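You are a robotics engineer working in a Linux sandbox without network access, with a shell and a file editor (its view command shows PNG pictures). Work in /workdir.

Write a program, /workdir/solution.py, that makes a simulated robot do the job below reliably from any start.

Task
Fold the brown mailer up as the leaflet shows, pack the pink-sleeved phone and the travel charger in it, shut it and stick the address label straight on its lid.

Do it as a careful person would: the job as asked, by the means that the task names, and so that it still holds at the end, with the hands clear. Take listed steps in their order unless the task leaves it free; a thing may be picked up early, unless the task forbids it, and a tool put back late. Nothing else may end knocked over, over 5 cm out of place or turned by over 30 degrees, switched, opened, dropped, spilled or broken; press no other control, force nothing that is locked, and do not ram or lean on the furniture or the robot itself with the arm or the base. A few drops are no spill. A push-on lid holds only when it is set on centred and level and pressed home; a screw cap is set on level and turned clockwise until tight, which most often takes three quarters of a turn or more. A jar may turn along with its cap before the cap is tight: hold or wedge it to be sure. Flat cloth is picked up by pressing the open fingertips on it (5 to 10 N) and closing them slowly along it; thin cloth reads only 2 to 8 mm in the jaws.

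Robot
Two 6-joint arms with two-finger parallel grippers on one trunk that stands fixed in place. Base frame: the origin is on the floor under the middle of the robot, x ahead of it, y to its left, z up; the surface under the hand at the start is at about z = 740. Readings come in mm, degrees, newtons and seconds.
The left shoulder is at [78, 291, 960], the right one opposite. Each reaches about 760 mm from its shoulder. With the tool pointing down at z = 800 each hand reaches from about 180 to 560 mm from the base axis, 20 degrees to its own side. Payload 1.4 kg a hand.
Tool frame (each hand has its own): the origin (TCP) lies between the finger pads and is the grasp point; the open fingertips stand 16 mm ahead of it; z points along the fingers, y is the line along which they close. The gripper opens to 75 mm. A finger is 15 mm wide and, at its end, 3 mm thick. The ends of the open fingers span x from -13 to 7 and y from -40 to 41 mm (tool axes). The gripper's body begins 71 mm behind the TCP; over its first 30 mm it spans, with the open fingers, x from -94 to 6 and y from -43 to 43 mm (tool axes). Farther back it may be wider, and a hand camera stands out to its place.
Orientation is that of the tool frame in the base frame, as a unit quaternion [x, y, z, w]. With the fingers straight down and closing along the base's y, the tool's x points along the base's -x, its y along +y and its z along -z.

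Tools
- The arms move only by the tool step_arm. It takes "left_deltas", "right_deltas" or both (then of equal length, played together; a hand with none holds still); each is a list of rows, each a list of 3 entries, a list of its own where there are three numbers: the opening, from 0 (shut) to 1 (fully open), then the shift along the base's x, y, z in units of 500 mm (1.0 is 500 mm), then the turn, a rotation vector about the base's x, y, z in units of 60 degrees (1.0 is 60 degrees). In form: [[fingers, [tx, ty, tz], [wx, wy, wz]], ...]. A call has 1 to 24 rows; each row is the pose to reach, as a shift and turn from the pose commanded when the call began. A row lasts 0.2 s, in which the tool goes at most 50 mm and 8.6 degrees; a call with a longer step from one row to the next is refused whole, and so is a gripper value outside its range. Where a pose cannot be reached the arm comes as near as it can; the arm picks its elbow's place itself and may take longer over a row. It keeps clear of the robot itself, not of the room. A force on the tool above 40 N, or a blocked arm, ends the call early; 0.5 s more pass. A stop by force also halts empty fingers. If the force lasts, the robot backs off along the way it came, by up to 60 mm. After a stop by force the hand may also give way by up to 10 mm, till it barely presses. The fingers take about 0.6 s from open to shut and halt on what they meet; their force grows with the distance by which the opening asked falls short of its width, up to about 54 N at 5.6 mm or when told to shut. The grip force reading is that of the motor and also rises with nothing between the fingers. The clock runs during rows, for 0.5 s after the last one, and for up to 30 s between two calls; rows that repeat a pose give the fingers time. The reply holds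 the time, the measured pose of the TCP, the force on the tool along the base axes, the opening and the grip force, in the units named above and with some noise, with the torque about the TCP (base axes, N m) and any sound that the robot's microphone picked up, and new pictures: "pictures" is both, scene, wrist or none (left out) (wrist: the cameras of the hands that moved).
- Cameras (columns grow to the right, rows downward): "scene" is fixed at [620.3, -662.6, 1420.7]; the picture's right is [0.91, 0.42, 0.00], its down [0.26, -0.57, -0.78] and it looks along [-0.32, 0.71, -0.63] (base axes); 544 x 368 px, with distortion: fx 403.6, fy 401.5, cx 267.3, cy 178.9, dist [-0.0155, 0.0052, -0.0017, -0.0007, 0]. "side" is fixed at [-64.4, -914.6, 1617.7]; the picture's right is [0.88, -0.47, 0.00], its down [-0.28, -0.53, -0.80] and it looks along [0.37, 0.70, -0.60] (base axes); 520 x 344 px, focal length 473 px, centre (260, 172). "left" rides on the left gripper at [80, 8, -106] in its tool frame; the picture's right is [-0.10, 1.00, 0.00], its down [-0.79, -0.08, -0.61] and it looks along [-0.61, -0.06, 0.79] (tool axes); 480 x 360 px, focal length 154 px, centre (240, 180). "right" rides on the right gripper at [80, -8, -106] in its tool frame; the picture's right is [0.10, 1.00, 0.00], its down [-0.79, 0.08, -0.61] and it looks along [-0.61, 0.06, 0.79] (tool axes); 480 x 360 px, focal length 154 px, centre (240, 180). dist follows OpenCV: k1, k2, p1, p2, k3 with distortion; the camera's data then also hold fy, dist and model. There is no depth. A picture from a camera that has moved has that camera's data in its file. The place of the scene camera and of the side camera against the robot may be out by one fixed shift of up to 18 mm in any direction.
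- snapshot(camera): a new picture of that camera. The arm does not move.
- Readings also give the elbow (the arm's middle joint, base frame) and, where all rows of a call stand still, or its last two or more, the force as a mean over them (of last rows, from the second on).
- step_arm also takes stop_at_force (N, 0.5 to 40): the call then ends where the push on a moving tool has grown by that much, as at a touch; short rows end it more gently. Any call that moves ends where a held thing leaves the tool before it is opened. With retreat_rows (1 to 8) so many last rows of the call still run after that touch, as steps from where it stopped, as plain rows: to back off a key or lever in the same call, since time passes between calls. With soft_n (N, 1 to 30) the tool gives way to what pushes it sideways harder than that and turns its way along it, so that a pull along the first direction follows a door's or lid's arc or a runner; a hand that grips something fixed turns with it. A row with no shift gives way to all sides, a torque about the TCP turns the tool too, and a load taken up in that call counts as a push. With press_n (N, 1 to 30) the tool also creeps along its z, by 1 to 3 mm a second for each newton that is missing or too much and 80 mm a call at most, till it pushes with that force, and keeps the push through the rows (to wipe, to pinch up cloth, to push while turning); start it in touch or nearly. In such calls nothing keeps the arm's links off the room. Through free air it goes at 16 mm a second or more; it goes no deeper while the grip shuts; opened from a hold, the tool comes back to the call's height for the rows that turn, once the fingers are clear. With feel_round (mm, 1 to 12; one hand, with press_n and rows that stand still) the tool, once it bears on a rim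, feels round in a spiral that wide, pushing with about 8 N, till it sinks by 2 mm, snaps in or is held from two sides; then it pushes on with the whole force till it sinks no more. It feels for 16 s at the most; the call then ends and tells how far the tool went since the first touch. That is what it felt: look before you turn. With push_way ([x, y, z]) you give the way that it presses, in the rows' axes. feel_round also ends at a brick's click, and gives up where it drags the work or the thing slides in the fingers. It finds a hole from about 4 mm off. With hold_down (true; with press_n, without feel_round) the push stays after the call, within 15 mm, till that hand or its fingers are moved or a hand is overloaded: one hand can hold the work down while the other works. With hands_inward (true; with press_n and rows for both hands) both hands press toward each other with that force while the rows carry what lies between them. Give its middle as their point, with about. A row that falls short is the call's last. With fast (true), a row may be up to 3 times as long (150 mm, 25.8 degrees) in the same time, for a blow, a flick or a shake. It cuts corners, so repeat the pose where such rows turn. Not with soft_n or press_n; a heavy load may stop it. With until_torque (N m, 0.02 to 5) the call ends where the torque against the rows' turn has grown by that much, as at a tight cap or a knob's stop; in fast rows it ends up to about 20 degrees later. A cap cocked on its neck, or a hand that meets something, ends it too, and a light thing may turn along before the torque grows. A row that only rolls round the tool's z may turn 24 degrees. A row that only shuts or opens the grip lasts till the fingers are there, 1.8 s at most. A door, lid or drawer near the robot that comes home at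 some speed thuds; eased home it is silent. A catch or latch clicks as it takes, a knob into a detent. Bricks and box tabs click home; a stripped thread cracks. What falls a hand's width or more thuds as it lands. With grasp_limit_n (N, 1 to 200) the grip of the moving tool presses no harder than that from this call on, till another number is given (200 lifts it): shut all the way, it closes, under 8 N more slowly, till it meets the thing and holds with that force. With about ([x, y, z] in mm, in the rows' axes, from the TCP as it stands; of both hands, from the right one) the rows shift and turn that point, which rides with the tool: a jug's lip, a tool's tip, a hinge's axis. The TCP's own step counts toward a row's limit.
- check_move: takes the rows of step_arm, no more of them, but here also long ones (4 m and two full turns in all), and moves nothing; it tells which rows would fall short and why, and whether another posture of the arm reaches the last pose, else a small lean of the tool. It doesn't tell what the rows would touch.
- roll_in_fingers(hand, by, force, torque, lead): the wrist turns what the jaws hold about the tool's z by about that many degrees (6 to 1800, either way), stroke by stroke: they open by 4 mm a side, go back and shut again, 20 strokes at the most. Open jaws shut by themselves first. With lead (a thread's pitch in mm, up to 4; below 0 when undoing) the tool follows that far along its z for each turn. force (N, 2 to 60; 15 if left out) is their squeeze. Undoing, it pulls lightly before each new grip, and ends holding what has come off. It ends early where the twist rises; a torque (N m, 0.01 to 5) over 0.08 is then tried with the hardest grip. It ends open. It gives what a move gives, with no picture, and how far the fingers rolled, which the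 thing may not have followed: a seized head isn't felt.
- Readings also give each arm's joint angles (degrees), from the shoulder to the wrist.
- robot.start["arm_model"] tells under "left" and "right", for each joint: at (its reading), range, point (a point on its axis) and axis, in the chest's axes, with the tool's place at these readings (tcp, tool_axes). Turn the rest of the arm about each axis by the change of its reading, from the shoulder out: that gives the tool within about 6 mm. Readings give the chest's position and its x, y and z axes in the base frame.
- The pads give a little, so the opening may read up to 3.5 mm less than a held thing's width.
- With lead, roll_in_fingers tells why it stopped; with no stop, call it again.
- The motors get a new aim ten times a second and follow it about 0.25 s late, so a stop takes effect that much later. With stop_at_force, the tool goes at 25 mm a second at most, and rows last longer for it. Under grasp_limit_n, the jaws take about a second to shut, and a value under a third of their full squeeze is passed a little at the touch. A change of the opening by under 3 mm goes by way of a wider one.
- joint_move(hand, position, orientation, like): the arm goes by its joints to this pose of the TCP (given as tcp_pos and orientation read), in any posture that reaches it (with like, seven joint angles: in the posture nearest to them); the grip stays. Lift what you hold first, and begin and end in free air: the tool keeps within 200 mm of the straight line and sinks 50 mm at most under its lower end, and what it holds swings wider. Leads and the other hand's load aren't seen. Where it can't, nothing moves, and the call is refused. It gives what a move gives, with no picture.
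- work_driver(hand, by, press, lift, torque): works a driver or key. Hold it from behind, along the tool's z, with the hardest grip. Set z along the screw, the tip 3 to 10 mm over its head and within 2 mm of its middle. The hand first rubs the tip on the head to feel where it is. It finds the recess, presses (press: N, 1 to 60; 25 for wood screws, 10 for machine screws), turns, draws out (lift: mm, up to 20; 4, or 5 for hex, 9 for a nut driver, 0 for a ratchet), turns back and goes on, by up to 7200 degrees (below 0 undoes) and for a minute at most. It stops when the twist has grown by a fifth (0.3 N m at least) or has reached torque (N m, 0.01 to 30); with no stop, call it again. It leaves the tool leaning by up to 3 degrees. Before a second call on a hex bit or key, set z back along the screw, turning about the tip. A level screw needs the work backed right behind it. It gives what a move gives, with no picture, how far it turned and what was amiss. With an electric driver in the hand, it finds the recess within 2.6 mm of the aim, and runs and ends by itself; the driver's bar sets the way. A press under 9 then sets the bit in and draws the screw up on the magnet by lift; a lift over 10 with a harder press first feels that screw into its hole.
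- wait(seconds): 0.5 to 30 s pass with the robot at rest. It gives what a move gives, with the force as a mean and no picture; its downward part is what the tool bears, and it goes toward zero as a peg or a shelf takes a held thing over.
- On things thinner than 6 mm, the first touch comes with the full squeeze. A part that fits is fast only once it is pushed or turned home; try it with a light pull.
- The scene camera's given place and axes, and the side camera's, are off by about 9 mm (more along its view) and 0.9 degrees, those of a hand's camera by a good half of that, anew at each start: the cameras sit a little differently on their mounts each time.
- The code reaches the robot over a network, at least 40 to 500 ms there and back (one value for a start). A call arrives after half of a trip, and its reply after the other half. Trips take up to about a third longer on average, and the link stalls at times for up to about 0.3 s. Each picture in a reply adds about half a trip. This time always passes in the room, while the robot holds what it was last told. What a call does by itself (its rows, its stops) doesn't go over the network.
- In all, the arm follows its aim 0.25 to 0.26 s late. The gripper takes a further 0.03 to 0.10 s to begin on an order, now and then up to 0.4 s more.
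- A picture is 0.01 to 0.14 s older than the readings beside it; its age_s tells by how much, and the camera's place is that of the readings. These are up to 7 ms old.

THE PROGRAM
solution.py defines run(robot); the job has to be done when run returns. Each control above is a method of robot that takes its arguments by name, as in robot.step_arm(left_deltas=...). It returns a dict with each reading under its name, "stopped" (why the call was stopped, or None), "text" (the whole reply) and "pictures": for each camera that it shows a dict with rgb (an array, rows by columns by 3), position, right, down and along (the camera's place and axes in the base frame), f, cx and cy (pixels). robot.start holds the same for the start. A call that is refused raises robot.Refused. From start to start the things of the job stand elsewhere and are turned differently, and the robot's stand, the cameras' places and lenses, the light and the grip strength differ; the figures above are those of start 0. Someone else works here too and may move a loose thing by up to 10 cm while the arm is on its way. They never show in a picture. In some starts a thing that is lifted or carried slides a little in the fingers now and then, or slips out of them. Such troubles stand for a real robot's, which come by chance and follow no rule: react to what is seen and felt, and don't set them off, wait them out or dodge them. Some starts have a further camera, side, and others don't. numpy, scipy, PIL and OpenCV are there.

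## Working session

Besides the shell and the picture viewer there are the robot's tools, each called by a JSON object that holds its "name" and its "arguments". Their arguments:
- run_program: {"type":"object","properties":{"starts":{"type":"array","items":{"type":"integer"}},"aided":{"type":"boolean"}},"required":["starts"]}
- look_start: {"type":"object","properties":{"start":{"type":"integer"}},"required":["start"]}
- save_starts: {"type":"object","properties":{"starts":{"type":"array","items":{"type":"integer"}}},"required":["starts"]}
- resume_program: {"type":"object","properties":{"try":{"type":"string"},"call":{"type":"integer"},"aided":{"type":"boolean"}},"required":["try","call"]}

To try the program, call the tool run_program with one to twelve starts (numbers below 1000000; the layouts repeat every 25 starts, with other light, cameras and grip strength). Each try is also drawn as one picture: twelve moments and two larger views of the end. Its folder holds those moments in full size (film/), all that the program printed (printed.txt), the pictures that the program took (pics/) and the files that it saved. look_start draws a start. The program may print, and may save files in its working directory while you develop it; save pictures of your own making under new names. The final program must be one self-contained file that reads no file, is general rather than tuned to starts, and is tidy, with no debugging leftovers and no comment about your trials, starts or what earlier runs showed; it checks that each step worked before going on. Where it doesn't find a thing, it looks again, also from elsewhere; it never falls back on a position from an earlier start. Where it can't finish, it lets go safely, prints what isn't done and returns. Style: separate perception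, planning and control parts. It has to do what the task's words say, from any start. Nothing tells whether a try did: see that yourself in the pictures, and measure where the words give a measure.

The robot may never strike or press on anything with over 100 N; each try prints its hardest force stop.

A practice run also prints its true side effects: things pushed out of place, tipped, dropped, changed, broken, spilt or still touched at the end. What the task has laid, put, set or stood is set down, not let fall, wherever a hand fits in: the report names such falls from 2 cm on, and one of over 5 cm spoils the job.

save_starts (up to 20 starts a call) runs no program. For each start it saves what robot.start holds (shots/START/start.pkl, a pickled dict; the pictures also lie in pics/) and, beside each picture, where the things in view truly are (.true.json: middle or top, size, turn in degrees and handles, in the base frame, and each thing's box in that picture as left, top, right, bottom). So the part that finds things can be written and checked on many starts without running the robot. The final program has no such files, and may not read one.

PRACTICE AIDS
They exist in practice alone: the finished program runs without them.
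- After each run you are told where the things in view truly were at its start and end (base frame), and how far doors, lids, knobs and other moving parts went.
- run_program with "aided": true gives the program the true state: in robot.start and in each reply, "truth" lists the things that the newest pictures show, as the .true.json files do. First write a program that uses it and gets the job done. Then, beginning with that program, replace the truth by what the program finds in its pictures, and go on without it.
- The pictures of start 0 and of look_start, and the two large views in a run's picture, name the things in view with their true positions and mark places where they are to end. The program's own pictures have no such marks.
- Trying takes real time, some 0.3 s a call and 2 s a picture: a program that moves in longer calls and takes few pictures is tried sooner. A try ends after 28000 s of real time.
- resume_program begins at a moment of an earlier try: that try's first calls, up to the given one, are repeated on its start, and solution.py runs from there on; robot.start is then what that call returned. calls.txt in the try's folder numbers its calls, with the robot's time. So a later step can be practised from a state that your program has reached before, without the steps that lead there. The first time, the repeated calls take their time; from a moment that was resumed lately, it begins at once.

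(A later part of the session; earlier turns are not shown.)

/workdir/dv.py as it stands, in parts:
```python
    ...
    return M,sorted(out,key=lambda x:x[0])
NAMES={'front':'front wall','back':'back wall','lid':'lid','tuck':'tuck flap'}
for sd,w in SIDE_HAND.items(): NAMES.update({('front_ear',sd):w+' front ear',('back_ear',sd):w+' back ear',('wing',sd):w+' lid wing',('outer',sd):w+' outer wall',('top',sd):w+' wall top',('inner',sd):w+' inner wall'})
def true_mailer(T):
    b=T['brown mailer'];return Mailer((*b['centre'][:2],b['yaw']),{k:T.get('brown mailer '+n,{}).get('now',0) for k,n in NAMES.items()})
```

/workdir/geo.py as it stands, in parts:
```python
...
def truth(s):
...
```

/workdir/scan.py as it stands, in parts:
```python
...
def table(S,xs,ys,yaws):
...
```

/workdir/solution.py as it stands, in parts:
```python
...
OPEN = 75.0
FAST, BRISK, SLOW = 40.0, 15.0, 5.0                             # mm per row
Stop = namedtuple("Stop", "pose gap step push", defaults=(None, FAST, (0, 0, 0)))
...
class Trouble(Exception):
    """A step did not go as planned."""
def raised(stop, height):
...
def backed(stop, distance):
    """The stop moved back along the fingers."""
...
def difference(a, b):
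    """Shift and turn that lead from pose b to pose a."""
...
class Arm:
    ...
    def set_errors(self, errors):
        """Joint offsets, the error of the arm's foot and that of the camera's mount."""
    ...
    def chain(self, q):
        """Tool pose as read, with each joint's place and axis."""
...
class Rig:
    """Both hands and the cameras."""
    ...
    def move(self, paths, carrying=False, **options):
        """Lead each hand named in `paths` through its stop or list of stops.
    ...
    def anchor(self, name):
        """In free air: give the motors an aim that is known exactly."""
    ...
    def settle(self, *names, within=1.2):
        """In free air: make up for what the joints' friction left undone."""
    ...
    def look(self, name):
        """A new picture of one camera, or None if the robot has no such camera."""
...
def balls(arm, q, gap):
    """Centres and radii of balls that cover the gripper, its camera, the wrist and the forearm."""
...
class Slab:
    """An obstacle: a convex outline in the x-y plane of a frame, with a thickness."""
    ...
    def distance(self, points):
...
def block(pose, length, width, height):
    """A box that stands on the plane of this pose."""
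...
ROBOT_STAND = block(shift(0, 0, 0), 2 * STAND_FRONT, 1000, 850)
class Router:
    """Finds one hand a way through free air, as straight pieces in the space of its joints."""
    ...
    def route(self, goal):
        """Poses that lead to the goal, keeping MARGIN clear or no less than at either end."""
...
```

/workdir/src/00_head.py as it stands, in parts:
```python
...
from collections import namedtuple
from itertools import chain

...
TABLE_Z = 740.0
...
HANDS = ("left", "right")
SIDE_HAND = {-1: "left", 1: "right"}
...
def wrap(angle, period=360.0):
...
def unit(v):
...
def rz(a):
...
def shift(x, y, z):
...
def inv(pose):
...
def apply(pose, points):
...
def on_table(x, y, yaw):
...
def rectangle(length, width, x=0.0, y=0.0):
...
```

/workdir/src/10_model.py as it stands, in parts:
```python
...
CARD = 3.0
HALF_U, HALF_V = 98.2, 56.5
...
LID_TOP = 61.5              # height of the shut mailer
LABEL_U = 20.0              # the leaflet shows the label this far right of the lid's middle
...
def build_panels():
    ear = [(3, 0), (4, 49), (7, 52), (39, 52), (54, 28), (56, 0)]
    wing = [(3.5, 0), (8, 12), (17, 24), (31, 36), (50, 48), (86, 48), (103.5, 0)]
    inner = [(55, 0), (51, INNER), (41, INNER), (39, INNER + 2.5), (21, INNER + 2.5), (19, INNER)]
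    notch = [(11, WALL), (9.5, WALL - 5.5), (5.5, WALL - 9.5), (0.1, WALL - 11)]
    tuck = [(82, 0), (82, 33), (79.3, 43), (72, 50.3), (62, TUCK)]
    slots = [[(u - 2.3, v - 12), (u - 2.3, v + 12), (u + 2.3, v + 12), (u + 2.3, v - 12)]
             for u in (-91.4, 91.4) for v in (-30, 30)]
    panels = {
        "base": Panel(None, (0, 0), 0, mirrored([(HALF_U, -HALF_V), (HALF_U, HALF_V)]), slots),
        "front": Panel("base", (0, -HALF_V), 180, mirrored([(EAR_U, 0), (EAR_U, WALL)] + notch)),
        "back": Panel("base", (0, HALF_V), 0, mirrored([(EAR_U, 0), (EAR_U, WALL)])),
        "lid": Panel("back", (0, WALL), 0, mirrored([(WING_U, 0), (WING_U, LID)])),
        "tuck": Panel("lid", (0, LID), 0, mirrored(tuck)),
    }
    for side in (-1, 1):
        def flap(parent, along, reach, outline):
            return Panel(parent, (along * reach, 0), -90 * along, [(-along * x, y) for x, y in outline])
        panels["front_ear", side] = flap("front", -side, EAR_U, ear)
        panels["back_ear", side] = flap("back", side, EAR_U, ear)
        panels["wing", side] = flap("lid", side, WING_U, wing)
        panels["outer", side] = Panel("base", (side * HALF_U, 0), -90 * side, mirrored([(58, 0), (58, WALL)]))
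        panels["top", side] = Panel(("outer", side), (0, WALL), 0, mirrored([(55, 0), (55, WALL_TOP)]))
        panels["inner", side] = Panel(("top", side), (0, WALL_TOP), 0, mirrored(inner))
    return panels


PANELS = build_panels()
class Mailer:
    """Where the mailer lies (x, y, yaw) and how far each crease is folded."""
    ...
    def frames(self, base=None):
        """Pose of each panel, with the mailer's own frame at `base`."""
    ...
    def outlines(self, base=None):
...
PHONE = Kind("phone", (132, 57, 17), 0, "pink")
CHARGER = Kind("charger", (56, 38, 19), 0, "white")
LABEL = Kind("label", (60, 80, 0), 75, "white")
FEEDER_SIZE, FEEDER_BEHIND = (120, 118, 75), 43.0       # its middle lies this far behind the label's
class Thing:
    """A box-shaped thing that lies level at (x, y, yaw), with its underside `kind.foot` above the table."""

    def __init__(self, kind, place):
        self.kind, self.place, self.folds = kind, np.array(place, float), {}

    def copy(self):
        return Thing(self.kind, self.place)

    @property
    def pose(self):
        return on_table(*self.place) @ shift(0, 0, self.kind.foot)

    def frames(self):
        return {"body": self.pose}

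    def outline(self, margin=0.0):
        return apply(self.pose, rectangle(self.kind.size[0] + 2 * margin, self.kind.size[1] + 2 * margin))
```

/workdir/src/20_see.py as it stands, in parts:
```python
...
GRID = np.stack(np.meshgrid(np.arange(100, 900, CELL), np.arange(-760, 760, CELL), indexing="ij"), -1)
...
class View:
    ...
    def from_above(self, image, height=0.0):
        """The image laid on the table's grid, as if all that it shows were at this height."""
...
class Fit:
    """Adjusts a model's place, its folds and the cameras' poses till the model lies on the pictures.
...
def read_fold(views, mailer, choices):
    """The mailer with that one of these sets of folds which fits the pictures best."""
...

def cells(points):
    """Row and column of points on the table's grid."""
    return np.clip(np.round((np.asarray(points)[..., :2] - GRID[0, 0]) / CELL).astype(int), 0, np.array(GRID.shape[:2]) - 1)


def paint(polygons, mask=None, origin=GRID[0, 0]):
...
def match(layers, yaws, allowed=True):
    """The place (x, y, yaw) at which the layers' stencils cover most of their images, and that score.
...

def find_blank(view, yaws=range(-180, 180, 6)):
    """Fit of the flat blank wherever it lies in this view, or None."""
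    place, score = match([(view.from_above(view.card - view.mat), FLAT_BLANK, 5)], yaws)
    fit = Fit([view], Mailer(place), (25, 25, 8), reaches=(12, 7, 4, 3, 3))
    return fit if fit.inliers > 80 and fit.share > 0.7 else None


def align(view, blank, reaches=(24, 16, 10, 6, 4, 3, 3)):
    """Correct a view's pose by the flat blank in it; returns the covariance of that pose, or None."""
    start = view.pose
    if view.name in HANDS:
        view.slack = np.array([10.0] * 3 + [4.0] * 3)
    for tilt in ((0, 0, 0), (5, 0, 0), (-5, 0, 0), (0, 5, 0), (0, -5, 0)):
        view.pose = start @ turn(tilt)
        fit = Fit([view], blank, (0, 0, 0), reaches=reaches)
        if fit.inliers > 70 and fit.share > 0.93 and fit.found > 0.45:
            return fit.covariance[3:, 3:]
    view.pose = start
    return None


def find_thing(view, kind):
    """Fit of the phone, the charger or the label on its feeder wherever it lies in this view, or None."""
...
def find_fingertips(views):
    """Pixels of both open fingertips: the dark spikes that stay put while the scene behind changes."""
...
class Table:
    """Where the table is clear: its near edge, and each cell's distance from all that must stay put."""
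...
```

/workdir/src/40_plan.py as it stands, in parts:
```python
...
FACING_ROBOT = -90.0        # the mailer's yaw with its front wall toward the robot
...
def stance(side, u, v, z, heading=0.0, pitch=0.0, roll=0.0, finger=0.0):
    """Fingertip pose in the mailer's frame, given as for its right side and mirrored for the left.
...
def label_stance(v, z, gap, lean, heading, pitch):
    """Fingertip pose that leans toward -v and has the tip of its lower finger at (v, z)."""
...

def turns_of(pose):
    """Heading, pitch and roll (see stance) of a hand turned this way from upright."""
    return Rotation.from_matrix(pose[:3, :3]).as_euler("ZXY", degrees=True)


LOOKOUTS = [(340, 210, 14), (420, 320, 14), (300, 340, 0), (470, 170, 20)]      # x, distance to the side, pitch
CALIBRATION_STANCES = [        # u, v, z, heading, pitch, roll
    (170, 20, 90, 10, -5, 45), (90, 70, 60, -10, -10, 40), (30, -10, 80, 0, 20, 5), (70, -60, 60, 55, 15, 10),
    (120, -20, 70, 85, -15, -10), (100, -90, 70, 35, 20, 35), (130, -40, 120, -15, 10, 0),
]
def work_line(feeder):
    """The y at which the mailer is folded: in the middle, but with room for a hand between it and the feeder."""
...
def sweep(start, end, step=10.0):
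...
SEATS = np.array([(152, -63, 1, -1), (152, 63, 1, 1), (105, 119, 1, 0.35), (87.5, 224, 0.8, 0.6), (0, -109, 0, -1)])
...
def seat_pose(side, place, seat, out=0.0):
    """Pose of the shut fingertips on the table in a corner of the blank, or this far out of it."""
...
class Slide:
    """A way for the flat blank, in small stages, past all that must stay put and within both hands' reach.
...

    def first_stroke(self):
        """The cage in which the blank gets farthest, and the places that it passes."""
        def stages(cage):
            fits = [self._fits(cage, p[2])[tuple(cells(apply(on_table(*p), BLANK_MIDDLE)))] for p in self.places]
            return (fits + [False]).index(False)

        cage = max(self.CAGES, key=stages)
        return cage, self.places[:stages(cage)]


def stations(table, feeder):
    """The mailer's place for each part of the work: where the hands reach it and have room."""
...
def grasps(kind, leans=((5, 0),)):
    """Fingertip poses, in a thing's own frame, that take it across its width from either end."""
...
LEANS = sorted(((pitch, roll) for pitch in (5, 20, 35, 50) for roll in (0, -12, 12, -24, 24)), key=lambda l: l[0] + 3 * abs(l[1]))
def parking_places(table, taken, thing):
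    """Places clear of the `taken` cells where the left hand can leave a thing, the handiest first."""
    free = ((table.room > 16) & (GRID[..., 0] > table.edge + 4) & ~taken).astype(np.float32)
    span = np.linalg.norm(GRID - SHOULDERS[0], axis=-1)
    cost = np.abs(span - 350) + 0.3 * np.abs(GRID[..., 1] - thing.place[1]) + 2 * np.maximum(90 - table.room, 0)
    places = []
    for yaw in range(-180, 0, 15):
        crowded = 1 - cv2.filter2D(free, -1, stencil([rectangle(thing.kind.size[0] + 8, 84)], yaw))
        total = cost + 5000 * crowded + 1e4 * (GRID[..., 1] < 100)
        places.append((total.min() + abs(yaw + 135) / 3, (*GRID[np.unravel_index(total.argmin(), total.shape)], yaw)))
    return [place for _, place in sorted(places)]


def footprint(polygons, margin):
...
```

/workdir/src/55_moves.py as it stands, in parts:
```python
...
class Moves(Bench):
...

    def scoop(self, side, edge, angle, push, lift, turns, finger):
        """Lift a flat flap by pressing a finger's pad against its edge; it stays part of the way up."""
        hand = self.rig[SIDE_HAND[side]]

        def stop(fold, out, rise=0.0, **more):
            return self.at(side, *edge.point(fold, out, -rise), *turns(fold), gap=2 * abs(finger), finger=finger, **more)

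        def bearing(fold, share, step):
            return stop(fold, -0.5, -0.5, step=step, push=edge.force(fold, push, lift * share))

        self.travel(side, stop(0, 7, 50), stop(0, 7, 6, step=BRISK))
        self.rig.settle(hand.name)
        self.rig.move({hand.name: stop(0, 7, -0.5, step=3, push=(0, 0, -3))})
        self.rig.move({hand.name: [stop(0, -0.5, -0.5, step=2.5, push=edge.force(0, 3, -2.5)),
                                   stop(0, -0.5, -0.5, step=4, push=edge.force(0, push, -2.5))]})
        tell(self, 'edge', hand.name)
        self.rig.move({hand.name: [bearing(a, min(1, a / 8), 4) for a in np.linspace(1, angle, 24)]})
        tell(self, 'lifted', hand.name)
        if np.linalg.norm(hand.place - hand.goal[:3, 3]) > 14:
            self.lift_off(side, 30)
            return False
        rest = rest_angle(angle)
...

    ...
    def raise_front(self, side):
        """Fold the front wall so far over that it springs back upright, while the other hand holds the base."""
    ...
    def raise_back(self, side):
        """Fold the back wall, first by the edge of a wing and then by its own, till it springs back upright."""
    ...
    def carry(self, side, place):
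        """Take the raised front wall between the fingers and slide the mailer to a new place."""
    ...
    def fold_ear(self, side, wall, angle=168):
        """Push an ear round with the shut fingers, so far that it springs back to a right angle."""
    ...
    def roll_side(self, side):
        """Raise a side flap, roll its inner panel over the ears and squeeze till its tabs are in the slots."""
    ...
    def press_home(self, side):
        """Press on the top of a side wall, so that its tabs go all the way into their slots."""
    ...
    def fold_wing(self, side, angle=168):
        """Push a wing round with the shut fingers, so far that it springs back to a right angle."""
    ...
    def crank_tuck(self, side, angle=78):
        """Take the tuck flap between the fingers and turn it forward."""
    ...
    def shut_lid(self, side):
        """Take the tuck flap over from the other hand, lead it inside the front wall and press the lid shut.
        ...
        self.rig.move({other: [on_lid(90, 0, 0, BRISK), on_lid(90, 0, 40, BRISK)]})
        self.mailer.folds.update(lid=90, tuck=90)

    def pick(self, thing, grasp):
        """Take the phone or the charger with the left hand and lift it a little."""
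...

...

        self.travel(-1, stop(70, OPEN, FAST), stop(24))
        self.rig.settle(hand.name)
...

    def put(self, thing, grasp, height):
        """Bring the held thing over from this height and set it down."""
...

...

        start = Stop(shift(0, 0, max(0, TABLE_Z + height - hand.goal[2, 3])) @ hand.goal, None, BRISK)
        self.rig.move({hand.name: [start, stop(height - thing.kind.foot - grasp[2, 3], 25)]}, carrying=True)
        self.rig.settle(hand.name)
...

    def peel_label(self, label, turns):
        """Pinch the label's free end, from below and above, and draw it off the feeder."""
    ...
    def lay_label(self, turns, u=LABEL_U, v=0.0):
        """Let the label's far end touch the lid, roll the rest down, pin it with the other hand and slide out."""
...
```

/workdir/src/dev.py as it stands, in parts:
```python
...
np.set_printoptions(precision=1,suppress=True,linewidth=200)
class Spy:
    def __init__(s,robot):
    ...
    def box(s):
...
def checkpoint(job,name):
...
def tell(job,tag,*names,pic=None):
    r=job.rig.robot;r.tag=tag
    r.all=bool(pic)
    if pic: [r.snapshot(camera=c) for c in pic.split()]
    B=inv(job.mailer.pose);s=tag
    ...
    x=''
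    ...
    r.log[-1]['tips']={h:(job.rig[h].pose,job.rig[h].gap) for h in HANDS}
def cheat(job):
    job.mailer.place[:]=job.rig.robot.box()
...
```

View /workdir/v/a.png

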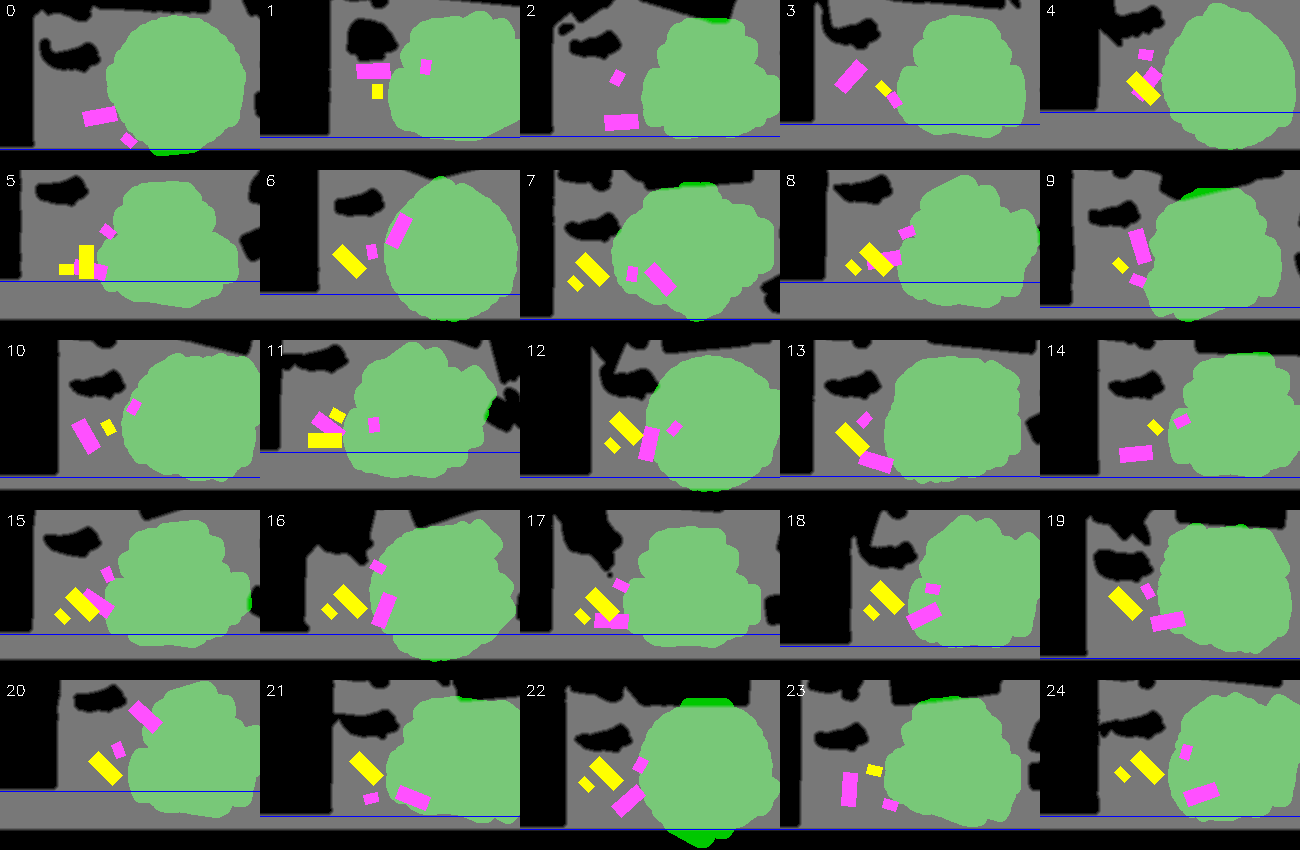

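```bash
cd /workdir && python3 - <<'E'
s=open('src/20_see.py').read()
a=s.index('def find_blank(');b=s.index('def align(')
s=s[:a]+'''def find_mailer(view, mailer, yaws=range(-180, 180, 6)):
    """Fit of the mailer, folded as given, wherever it lies in this view, or None."""
    eye = view.pose[:3, 3]
    shadows = [apply(inv(mailer.pose), eye + (outline - eye) * (TABLE_Z - eye[2]) / (outline[:, 2:] - eye[2]))
               for outline in mailer.outlines()]
    place, _ = match([(view.from_above(view.card - view.mat), shadows, 5)], yaws)
    fit = Fit([view], Mailer(place, mailer.folds), (25, 25, 8), reaches=(12, 7, 4, 3, 3))
    return fit if fit.inliers > 50 and fit.share > 0.7 else None


'''+s[b:]
open('src/20_see.py','w').write(s)
s=open('src/40_plan.py').read()
s=s.replace("(GRID[..., 0] > table.edge + 4)","(GRID[..., 0] > table.edge + 12)")
s=s.replace('''    def first_stroke(self):''','''    def swept(self, margin):
        """The cells that the blank or a fingertip comes near."""
        tips = [seat_pose(1, place, seat * (side, 1, side, 1), 6) for place in self.places for seat in SEATS for side in (-1, 1)]
        return (footprint([outline for place in self.places for outline in Mailer(place).outlines()], margin)
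                | footprint([apply(tip, rectangle(4, 4)) for tip in tips], margin + 24))

    def first_stroke(self):''')
open('src/40_plan.py','w').write(s)
E
cat > src/50_bench.py <<'E'


# ============================================================================ the bench

class Bench:
    """What is known about the things, how to find them, and how to get a hand about among them."""

    def __init__(self, robot):
        self.rig = Rig(robot)
        self.mailer = Mailer((400, 0, FACING_ROBOT))
        self.things = {}
        self.table = self.feeder = self.scene_pose = None

    def at(self, side, *where, gap=None, step=FAST, push=(0, 0, 0), **turns):
        """A stop for the hand on this side, given in the mailer's frame (see stance)."""
        pose = self.mailer.pose
        force = pose[:3, :3] @ (side * push[0], push[1], push[2])
        return Stop(pose @ stance(side, *where, **turns), gap, step, force)

    def router(self, side, gap=None):
        hand, other = self.rig[SIDE_HAND[side]], self.rig[SIDE_HAND[-side]]
        slabs = [Slab(frame, PANELS[name].outline, CARD) for name, frame in self.mailer.frames().items()]
        if self.feeder is not None:
            slabs.append(block(self.feeder @ shift(0, -12, 0), FEEDER_SIZE[0], FEEDER_SIZE[1] + 24, FEEDER_SIZE[2]))
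        return Router(hand, other, slabs, max(hand.gap, gap or 0), rz(FACING_ROBOT)[:3, :3] * (side, 1, 1))

    def travel(self, side, stop, *then, **options):
        """Bring a hand to a stop through free air, round whatever is in the way, and on through further stops."""
        router = self.router(side, stop.gap)
        way = [stop._replace(pose=pose) for pose in router.route(stop.pose)]
        if router.lack > 3: print('   tight route', side, round(router.lack)) #dev
        self.rig.move({SIDE_HAND[side]: way + list(then)}, **options)

    def leeway(self, side, poses):
        """Degrees that the joints have to spare in these fingertip poses; less if the robot's stand is near."""
        hand = self.rig[SIDE_HAND[side]]
        q, least = hand.plan, np.inf
        for pose in poses:
            q, miss = hand.arm.reach(pose, q)
            if miss > 1:
                return -np.inf
            centres, radii = balls(hand.arm, q, 0)
            least = min(least, np.abs(q - hand.arm.limits).min(), np.min(ROBOT_STAND.distance(centres) - radii) + 8)
        return least

    def park(self, *sides):
        """Bring hands to where they are out of the way and see the mailer."""
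        for side in sides:
            pose = on_table(400, np.clip(self.mailer.place[1], -60, 170), FACING_ROBOT) @ stance(side, 210, -40, 150, 10, 5, 10)
            if np.abs(difference(pose, self.rig[SIDE_HAND[side]].goal)).max() > 20:
                self.travel(side, Stop(pose))

    def back_off(self):
        """After trouble: let go of the card, draw both hands back and give the motors a fresh aim."""
        for hand in self.rig.hands.values():
            here = Stop(hand.pose, None, BRISK)
            free = here._replace(gap=max(hand.gap, 26))
            for stops in ([here, free, free], [backed(free, 30)], [raised(backed(free, 30), 50)]):
                with suppress(Trouble):
                    self.rig.move({hand.name: stops})
        for name in HANDS:
            self.rig.anchor(name)

    def lookouts(self, side):
        """Views of one hand's half of the table from one place after another."""
        for x, out, pitch in LOOKOUTS:
            self.travel(side, Stop(on_table(x, 0, FACING_ROBOT) @ stance(side, out, 0, 240, 0, pitch), OPEN))
            yield self.rig.look(SIDE_HAND[side])

    def search(self, kind, views=()):
        """Find the phone, the charger or the label in these views, or else from the lookouts."""
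        side = 1 if kind is LABEL else -1
        for view in chain(views, self.lookouts(side), self.lookouts(-side)):
            fit = find_thing(view, kind)
            if fit:
                self.things[kind] = fit.model
                print('   found', kind.name, fit.model.place, fit.inliers, round(fit.score, 2)) #dev
                return fit.model
        raise Trouble(f"the {kind.name} is nowhere to be seen")

    def search_mailer(self):
        """Find the mailer wherever it lies: with the fixed camera, or else from the lookouts."""
        scene = self.rig.look("scene")
        if self.scene_pose is not None:
            scene.pose, scene.slack = self.scene_pose, scene.slack / 10
        for view in chain([scene], self.lookouts(-1), self.lookouts(1)):
            fit = find_mailer(view, self.mailer)
            if fit:
                self.mailer = fit.model
                print('   found mailer', view.name, fit.model.place, fit.inliers) #dev
                return
        raise Trouble("the mailer is nowhere to be seen")

    def inspect(self, *choices):
        """Look at the mailer from both sides: where it lies, and which of each list of folds it shows."""
        for _ in range(3):
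            self.park(-1, 1)
            views = [self.rig.look(name) for name in HANDS]
            fit = read_mailer(views, self.mailer, choices)
            tell_fit(self, fit) #dev
            if fit.inliers > 90 and fit.share > 0.7:
                self.mailer = fit.model
                return views
            self.search_mailer()
        raise Trouble("the mailer does not look as it should")

    def note_feeder(self, label):
        self.feeder = on_table(*label.place) @ shift(0, FEEDER_BEHIND, 0)

    def survey(self):
        """Find the things, learn each arm's errors from its views of the flat blank, and map the table."""
        x, out, pitch = LOOKOUTS[0]
        self.rig.move({name: Stop(on_table(x, 0, FACING_ROBOT) @ stance(side, out, 0, 240, 0, pitch), OPEN)
                       for side, name in SIDE_HAND.items()})
        for _ in range(3):
            self.search_mailer()
            views = self.calibrate(1) + self.calibrate(-1)
            self.centre_on_arms(views)
            high = [next(self.lookouts(side)) for side in SIDE_HAND]
            fits = [Fit([view], self.mailer, (10, 10, 3)) for view in high]
            print('   check', [(f.model.place - self.mailer.place, f.inliers) for f in fits]) #dev
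            if all(fit.inliers > 80 and np.abs(fit.model.place - self.mailer.place).max() < 5 for fit in fits):
                break
        else:
            raise Trouble("the arms' views of the blank do not agree")
        self.note_feeder(self.search(LABEL, high[1:]))
        goods = [self.search(kind, high[:1]) for kind in (PHONE, CHARGER)]
        scene = self.rig.look("scene")
        if align(scene, self.mailer) is not None:
            self.scene_pose = scene.pose
            views.append(scene)
        self.table = Table(views + high, self.mailer, goods)

    def calibrate(self, side):
        """Learn one arm's errors from its views of the flat blank; returns those views."""
        hand, sightings = self.rig[SIDE_HAND[side]], []

        def sight(view):
            covariance = align(view, self.mailer) if view.name == hand.name else None
            if covariance is not None:
                sightings.append((view.q, view.read, view, covariance))
            return view

        overviews = map(sight, self.lookouts(side))
        if self.feeder is None:
            self.note_feeder(self.search(LABEL, overviews))
        else:
            next(overviews)
        middle = on_table(400, np.clip(work_line(self.feeder), -40, 50), FACING_ROBOT)
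        for where in CALIBRATION_STANCES:
            self.travel(side, Stop(middle @ stance(side, *where), OPEN))
            sight(self.rig.look(hand.name))
        views = [view for _, _, view, _ in sightings]
        if len(views) >= 5:
            misses = hand.arm.calibrate(sightings, find_fingertips(views))
            hand.goal = hand.arm.tip(hand.plan)
            print('   misses', misses, hand.arm.errors) #dev
        self.travel(side, Stop(on_table(340, 0, FACING_ROBOT) @ stance(side, 210, 0, 240, 0, 14)))
        return views

    def centre_on_arms(self, views):
        """Shift all that is known so that the arms, not the fixed camera, stand where they are said to."""
        offset = np.mean([hand.arm.errors[6:8] for hand in self.rig.hands.values()], axis=0)
        back = shift(*-offset, 0)
        self.mailer.place[:2] -= offset
        self.feeder = back @ self.feeder
        for hand in self.rig.hands.values():
            hand.arm.set_errors(hand.arm.errors - np.r_[np.zeros(6), offset, np.zeros(10)])
            hand.goal = back @ hand.goal
        for view in views:
            view.pose = back @ view.pose
E
python3 - <<'E'
import re
s=open('/workdir/src/20_see.py').read()
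s=s.replace('''def cells(points):''','''def read_mailer(views, mailer, choices):
    """Fit of the mailer near where it is thought to be, with the best of each list of folds."""
    for _ in range(3):
        slack = {name: 5 for name, angle in mailer.folds.items() if angle and name[0] not in ("top", "inner")}
        fit = Fit(views, mailer, (12, 12, 5), slack)
        mailer = Mailer(fit.model.place, mailer.folds)
        read = fit.model
        for folds in choices:
            read = read_fold(views, read, [{}] + folds)
        changes = {name: angle for name, angle in read.folds.items() if abs(angle - fit.model.folds[name]) > 9}
        if not changes:
            break
        mailer = mailer.copy(changes)
    return fit


def cells(points):''')
open('/workdir/src/20_see.py','w').write(s)
s=open('/workdir/src/00_head.py').read()
s=s.replace("from itertools import chain","from contextlib import suppress\nfrom itertools import chain")
open('/workdir/src/00_head.py','w').write(s)
s=open('/workdir/src/55_moves.py').read()
s=s.replace('''    def scoop(self,''','''    def shove(self, cage, places):
        """Lead the flat blank through these places between the shut fingertips of both hands."""
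        seats = dict(zip(SIDE_HAND, cage))
        places = [places[0]] + [p for a, b in zip(places, places[1:])
                                for p in np.linspace(a, b, int(np.linalg.norm((b - a) * (1, 1, 3.2)) / 8) + 2)[1:]]

        def stop(side, place, out=0.0, rise=0.0, step=SLOW, push=(0, 0, 0)):
            return Stop(shift(0, 0, rise) @ seat_pose(side, place, seats[side], out), 0, step, push)

        def caging(side, place, before):
            tip, last, other = (seat_pose(s, p, seats[s])[:3, 3] for s, p in ((side, place), (side, before), (-side, place)))
            return stop(side, place, step=30, push=1.5 * unit(other - tip) + 1.2 * unit(tip - last) - (0, 0, 2))

        def both(stops):
            self.rig.move({name: stops(side) for side, name in SIDE_HAND.items()})

        for side in seats:
            self.travel(side, stop(side, places[0], 12, 60, FAST), stop(side, places[0], 12, 7, BRISK))
        self.rig.settle(*HANDS)
        both(lambda side: stop(side, places[0], 12, 0, 3, (0, 0, -2)))
        tell(self, 'down', *HANDS)
        both(lambda side: caging(side, places[0], places[0])._replace(step=3))
        tell(self, 'caged', *HANDS)
        both(lambda side: [caging(side, place, before) for before, place in zip(places, places[1:])])
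        self.mailer.place = np.array([*places[-1][:2], wrap(places[-1][2])])
        tell(self, 'slid', *HANDS)
        both(lambda side: [stop(side, places[-1], 6), stop(side, places[-1], 8, 50, BRISK)])

    def scoop(self,''',1)
s=s.replace('''        self.mailer.folds.update(lid=90, tuck=90)
''','''        self.mailer.folds.update(lid=90, tuck=90)
''')
s+='''
    def wipe_label(self, u, v):
        """Stroke the label down with the shut fingers, lane by lane, from its middle toward its ends."""
        def stop(lane, along, rise=0.0, force=0.0, step=8):
            return self.at(-1, -u - lane, v + along, LID_TOP + rise, 90, 22, 0, gap=0, step=step, push=(0, 0, -force))

        stops = []
        for lane in (0, -22, 22):
            stops += [stop(lane, 34, 8), stop(lane, 34, 0, 4, SLOW), stop(lane, -34, 0, 4), stop(lane, -34, 8)]
        self.rig.move({"left": stops + [stop(22, -34, 50, 0, BRISK)]})

    def swing_box(self, angle):
        """Turn the shut mailer to the left by pushing on the right end of its front."""
        def stop(turned, clear=0.0, z=32.0, step=SLOW, force=0.0):
            frame = self.mailer.pose @ shift(-25, 0, 0) @ rz(turned) @ shift(25, 0, 0)
            return Stop(frame @ stance(1, 85, -HALF_V - 7 - clear, z, 60, 14), 0, step, frame[:3, 1] * force)

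        self.travel(1, stop(0, 12, 100, FAST), stop(0, 12, step=BRISK))
        self.rig.move({"right": [stop(a, force=3) for a in sweep(0, angle, 5)] + [stop(angle, 12), stop(angle, 12, 100, BRISK)]})
        self.mailer.place = np.array([*apply(self.mailer.pose @ shift(-25, 0, 0) @ rz(angle), (25, 0, 0))[:2], self.mailer.place[2] + angle])
'''
open('/workdir/src/55_moves.py','w').write(s)
E
cat > src/60_job.py <<'E'


# ============================================================================ the job

def angles(crease, *values):
    return [{crease: angle} for angle in values]


class Job(Moves):
    """The steps of the job. Each acts, looks whether it worked, and tries again if not."""

    def retry(self, act, tries=3):
        """Repeat an action, backing off after trouble, till it returns True."""
        for _ in range(tries):
            try:
                if act():
                    return
            except Trouble as trouble:
                print(f"trying again: {trouble}")
                self.back_off()
        raise Trouble(f"it did not work in {tries} tries")

    def achieve(self, station, act, choices, done, tries=3):
        """Bring the mailer to a station and act on it till the pictures show that it is done."""
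        for _ in range(tries):
            try:
                self.bring(station)
                act()
            except Trouble as trouble:
                print(f"trying again: {trouble}")
                self.back_off()
            self.inspect(*choices)
            if done(self.mailer.folds):
                return
        raise Trouble(f"it did not work in {tries} tries")

    def bring(self, station):
        """Slide the mailer to a station: in a cage while it is flat, later by its front wall."""
        goal = np.array(stations(self.table, self.feeder)[station], float)
        for attempt in range(9):
            place, flat = self.mailer.place, self.mailer.folds["front"] < 60
            leniency = 1 + 0.15 * attempt
            if np.linalg.norm(goal[:2] - place[:2]) < 10 * leniency and abs(wrap(goal[2] - place[2])) < 3.5 * leniency:
                return
            if flat:
                slide = Slide(self.table, place, goal)
                self.make_room(slide)
                cage, places = slide.first_stroke()
                print('   slide', cage, len(places), len(slide.places), places[-1:]) #dev
                if len(places) < 2:
                    raise Trouble("the hands reach no two opposite corners of the blank")
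                self.shove(cage, places)
            else:
                self.carry(-1 if goal[1] + place[1] > 150 else 1, goal)
            self.inspect()
        raise Trouble("the mailer does not follow the hands")

    def make_room(self, slide):
        """Put the phone and the charger aside if they lie where the blank is going to be."""
        places = stations(self.table, self.feeder)

        def needed(margin):
            return (slide.swept(margin) | footprint(Mailer(places["sides"]).outlines(), margin + 18)
                    | footprint(Mailer(places["back"]).outlines() + Mailer(places["ears"]).outlines(), margin + 4))

        for kind in (PHONE, CHARGER):
            if np.any(needed(10) & (paint([self.things[kind].outline()]) > 0)):
                self.put_aside(kind, needed(24))

    def put_aside(self, kind, taken):
        other = self.things[CHARGER if kind is PHONE else PHONE]
        places = parking_places(self.table, taken | footprint([other.outline()], 16), self.things[kind])
        self.transfer(kind, [Thing(kind, np.add(place, (0, 0, end))) for place in places[:4] for end in (0, 180)], LEANS, 50)

    def transfer(self, kind, goals, leans, height):
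        """Move the phone or the charger to the first of these places that the left hand can take it to."""
        def reach(thing, grasp):
            return self.leeway(-1, [shift(0, 0, z) @ thing.pose @ grasp for z in (0, 70)])

        for _ in range(5):
            thing = self.things[kind]
            options = ((grasp, goal) for grasp in grasps(kind, leans) if reach(thing, grasp) > 5
                       for goal in goals if reach(goal, grasp) > 5)
            grasp, goal = next(options, (None, None))
            if grasp is None:
                raise Trouble(f"the left hand does not reach the {kind.name}")
            try:
                self.travel(-1, Stop(shift(0, 0, 70) @ thing.pose @ grasp, OPEN))
                if self.look_again(kind):
                    self.pick(self.things[kind], grasp)
                    self.put(goal, grasp, height)
                    self.things[kind] = goal
                    return self.look_again(kind)
            except Trouble as trouble:
                print(f"trying again: {trouble}")
                self.recover(kind, grasp)
        raise Trouble(f"the {kind.name} could not be moved")

    def look_again(self, kind):
        """Find a thing anew from where the left hand is; tells whether it lies about where it was thought to."""
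        view, thing = self.rig.look("left"), self.things[kind]
        fit = Fit([view], thing, (8, 8, 6), reaches=(10, 6, 3, 3))
        print('   again', kind.name, fit.model.place - thing.place, fit.inliers, round(fit.share, 2), round(fit.found, 2)) #dev
        if fit.inliers > 40 and fit.share > 0.8:
            self.things[kind] = fit.model
            return True
        self.search(kind, [view])
        return False

    def recover(self, kind, grasp):
        """After trouble with the phone or the charger: put it back if it is still held, and look for it."""
        if abs(self.rig["left"].gap - kind.size[1]) < 4:
            with suppress(Trouble):
                self.put(self.things[kind], grasp, 110)
        self.back_off()
        self.search(kind)

    def fold_front(self):
        self.achieve("front", lambda: self.raise_front(1),
                     [angles("front", 0, 15, 26, 40, 55, 70, 85), angles(("front_ear", 1), -14, 0, 20, 35)],
                     lambda folds: folds["front"] > 68)

    def fold_back(self):
        self.achieve("back", lambda: self.raise_back(1),
                     [angles("back", 0, 12, 24, 40, 52, 66, 76, 85), angles(("back_ear", 1), -7, 20, 35)],
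                     lambda folds: folds["back"] > 74)

    def fold_ears(self):
        for wall, side in (("front", -1), ("front", 1), ("back", 1), ("back", -1)):
            ear = (wall + "_ear", side)
            self.achieve("ears", lambda: self.fold_ear(side, wall), [angles(ear, -12, 10, 30, 50, 70, 90)],
                         lambda folds: folds[ear] > 72)

    def fold_sides(self):
        for side in (-1, 1):
            def roll():
                self.roll_side(side)
                self.press_home(side)

            creases = [(name, side) for name in ("outer", "top", "inner")]
            states = [dict(zip(creases, folds)) for folds in ((0, 0, 0), (20, 0, 0), (45, 0, 0), (50, 45, 10), (52, 52, 65), (90, 90, 90))]
            self.achieve("sides", roll, [states], lambda folds: folds["outer", side] > 80)

    def pack(self):
        self.bring("packing")
        for kind, foot in ((PHONE, CARD), (CHARGER, CARD + PHONE.size[2])):
            place = (*apply(self.mailer.pose, (0, -1, 0))[:2], self.mailer.place[2])
            self.transfer(kind, [Thing(kind, np.add(place, (0, 0, end)), foot) for end in (0, 180)], LEANS[:1], 110)
        self.inspect()

    def fold_wings(self):
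        for side in (1, -1):
            self.achieve("lid", lambda: self.fold_wing(side), [angles(("wing", side), 0, 25, 50, 70, 92)],
                         lambda folds: folds["wing", side] > 75)

    def shut(self):
        def close():
            self.crank_tuck(1)
            self.shut_lid(-1)

        states = [{"back": back, "lid": lid, "tuck": tuck} for back, lid, tuck in
                  ((85, 0, 0), (85, 0, 38), (88, 22, 50), (89, 35, 55), (90, 51, 47), (90, 70, 90), (90, 90, 90))]
        self.achieve("lid", close, [states], lambda folds: folds["lid"] > 82)

    def stick_label(self):
        self.search(LABEL)
        label = self.things[LABEL]

        def reach(turns):
            return self.leeway(1, [on_table(*label.place) @ label_stance(v, z, 50, *turns) for v, z in ((-58, 115), (-41, 66), (0, 160))])

        turns = next((turns for turns in LABEL_TURNS if reach(turns) > 7), max(LABEL_TURNS, key=reach))
        print('   label turns', turns, reach(turns)) #dev
        if turns[1] < 0:
            self.swing_box(-62 - self.mailer.place[2])
            self.inspect()
        self.peel_label(label, turns)
        self.lay_label(turns[1:])
        self.wipe_label(LABEL_U, 0)
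        self.park(-1, 1)

    STEPS = [("find the things", Bench.survey), ("fold up the front wall", fold_front), ("fold up the back wall", fold_back),
             ("fold in the ears", fold_ears), ("fold the side walls", fold_sides), ("pack the phone and the charger", pack),
             ("fold the lid's wings", fold_wings), ("shut the lid", shut), ("stick on the label", stick_label)]
E
python3 - <<'E'
s=open('/workdir/src/10_model.py').read()
s=s.replace('''    """A box-shaped thing that lies level at (x, y, yaw), with its underside `kind.foot` above the table."""

    def __init__(self, kind, place):
        self.kind, self.place, self.folds = kind, np.array(place, float), {}

    def copy(self):
        return Thing(self.kind, self.place)
''','''    """A box-shaped thing that lies level at (x, y, yaw), with its underside `foot` above the table."""

    def __init__(self, kind, place, foot=None):
        self.kind, self.place, self.folds = kind, np.array(place, float), {}
        self.foot = kind.foot if foot is None else foot

    def copy(self):
        return Thing(self.kind, self.place, self.foot)
''').replace("shift(0, 0, self.kind.foot)","shift(0, 0, self.foot)")
open('/workdir/src/10_model.py','w').write(s)
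s=open('/workdir/src/55_moves.py').read()
s=s.replace("thing.kind.foot","thing.foot").replace("self.travel(-1, stop(70, OPEN, FAST), stop(24))","self.rig.move({hand.name: stop(24, OPEN)})")
open('/workdir/src/55_moves.py','w').write(s)
s=open('/workdir/src/40_plan.py').read()
s=s.replace('''def turns_of(pose):''','''LABEL_TURNS = [(25, 90, 0), (20, 90, 0), (25, -90, 0), (16, 90, 0), (25, -90, -15), (16, -90, -15)]


def turns_of(pose):''')
open('/workdir/src/40_plan.py','w').write(s)
s=open('/workdir/src/dev.py').read()
s=s.replace('''def cheat(job):''','''NAMES={'front':'front wall','back':'back wall','lid':'lid','tuck':'tuck flap'}
for sd,w in SIDE_HAND.items(): NAMES.update({('front_ear',sd):w+' front ear',('back_ear',sd):w+' back ear',('wing',sd):w+' lid wing',('outer',sd):w+' outer wall',('top',sd):w+' wall top',('inner',sd):w+' inner wall'})
def tell_fit(job,fit):
    r=job.rig.robot;m=fit.model;s='FIT#%d %s in%d sh%.2f fo%.2f '%(r.n,m.place,fit.inliers,fit.share,fit.found);r.log[-1]['fit']=(m.place,m.folds,job.mailer.place,job.mailer.folds)
    if r.truth: s+='d%s '%(m.place-r.box())
    for k,a in m.folds.items():
        t=r.truth.get('brown mailer '+NAMES[k],{}).get('now',a)
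        if abs(a-t)>4 or abs(a-job.mailer.folds[k])>7: s+='%s=%.0f(%.0f) '%(''.join(w[0] for w in NAMES[k].split()),a,t)
    print(' '.join(s.split()))
def steps(job,first,last=99):
    for k,(name,step) in enumerate(Job.STEPS):
        if first<=k<=last: print('==',name,'t=%.0f'%(time.time()-T0));step(job);checkpoint(job,str(k))
T0=time.time()
def cheat(job):''')
s=s.replace("    r=job.rig.robot;r.tag=tag\n","    r=job.rig.robot;r.tag=tag\n    if QUIET and tag not in QUIET: return\n").replace("class Spy:","QUIET=()\nclass Spy:")
open('/workdir/src/dev.py','w').write(s)
E
cat > src/x30.py <<'E'
def experiment(job,r):
    steps(job,0,0);job.bring('front');checkpoint(job,'slid')
E
python3 mk.py x30 && python3 -m pyflakes solution.py 2>&1 | head
```

```text
python3.13: No module named pyflakes
```

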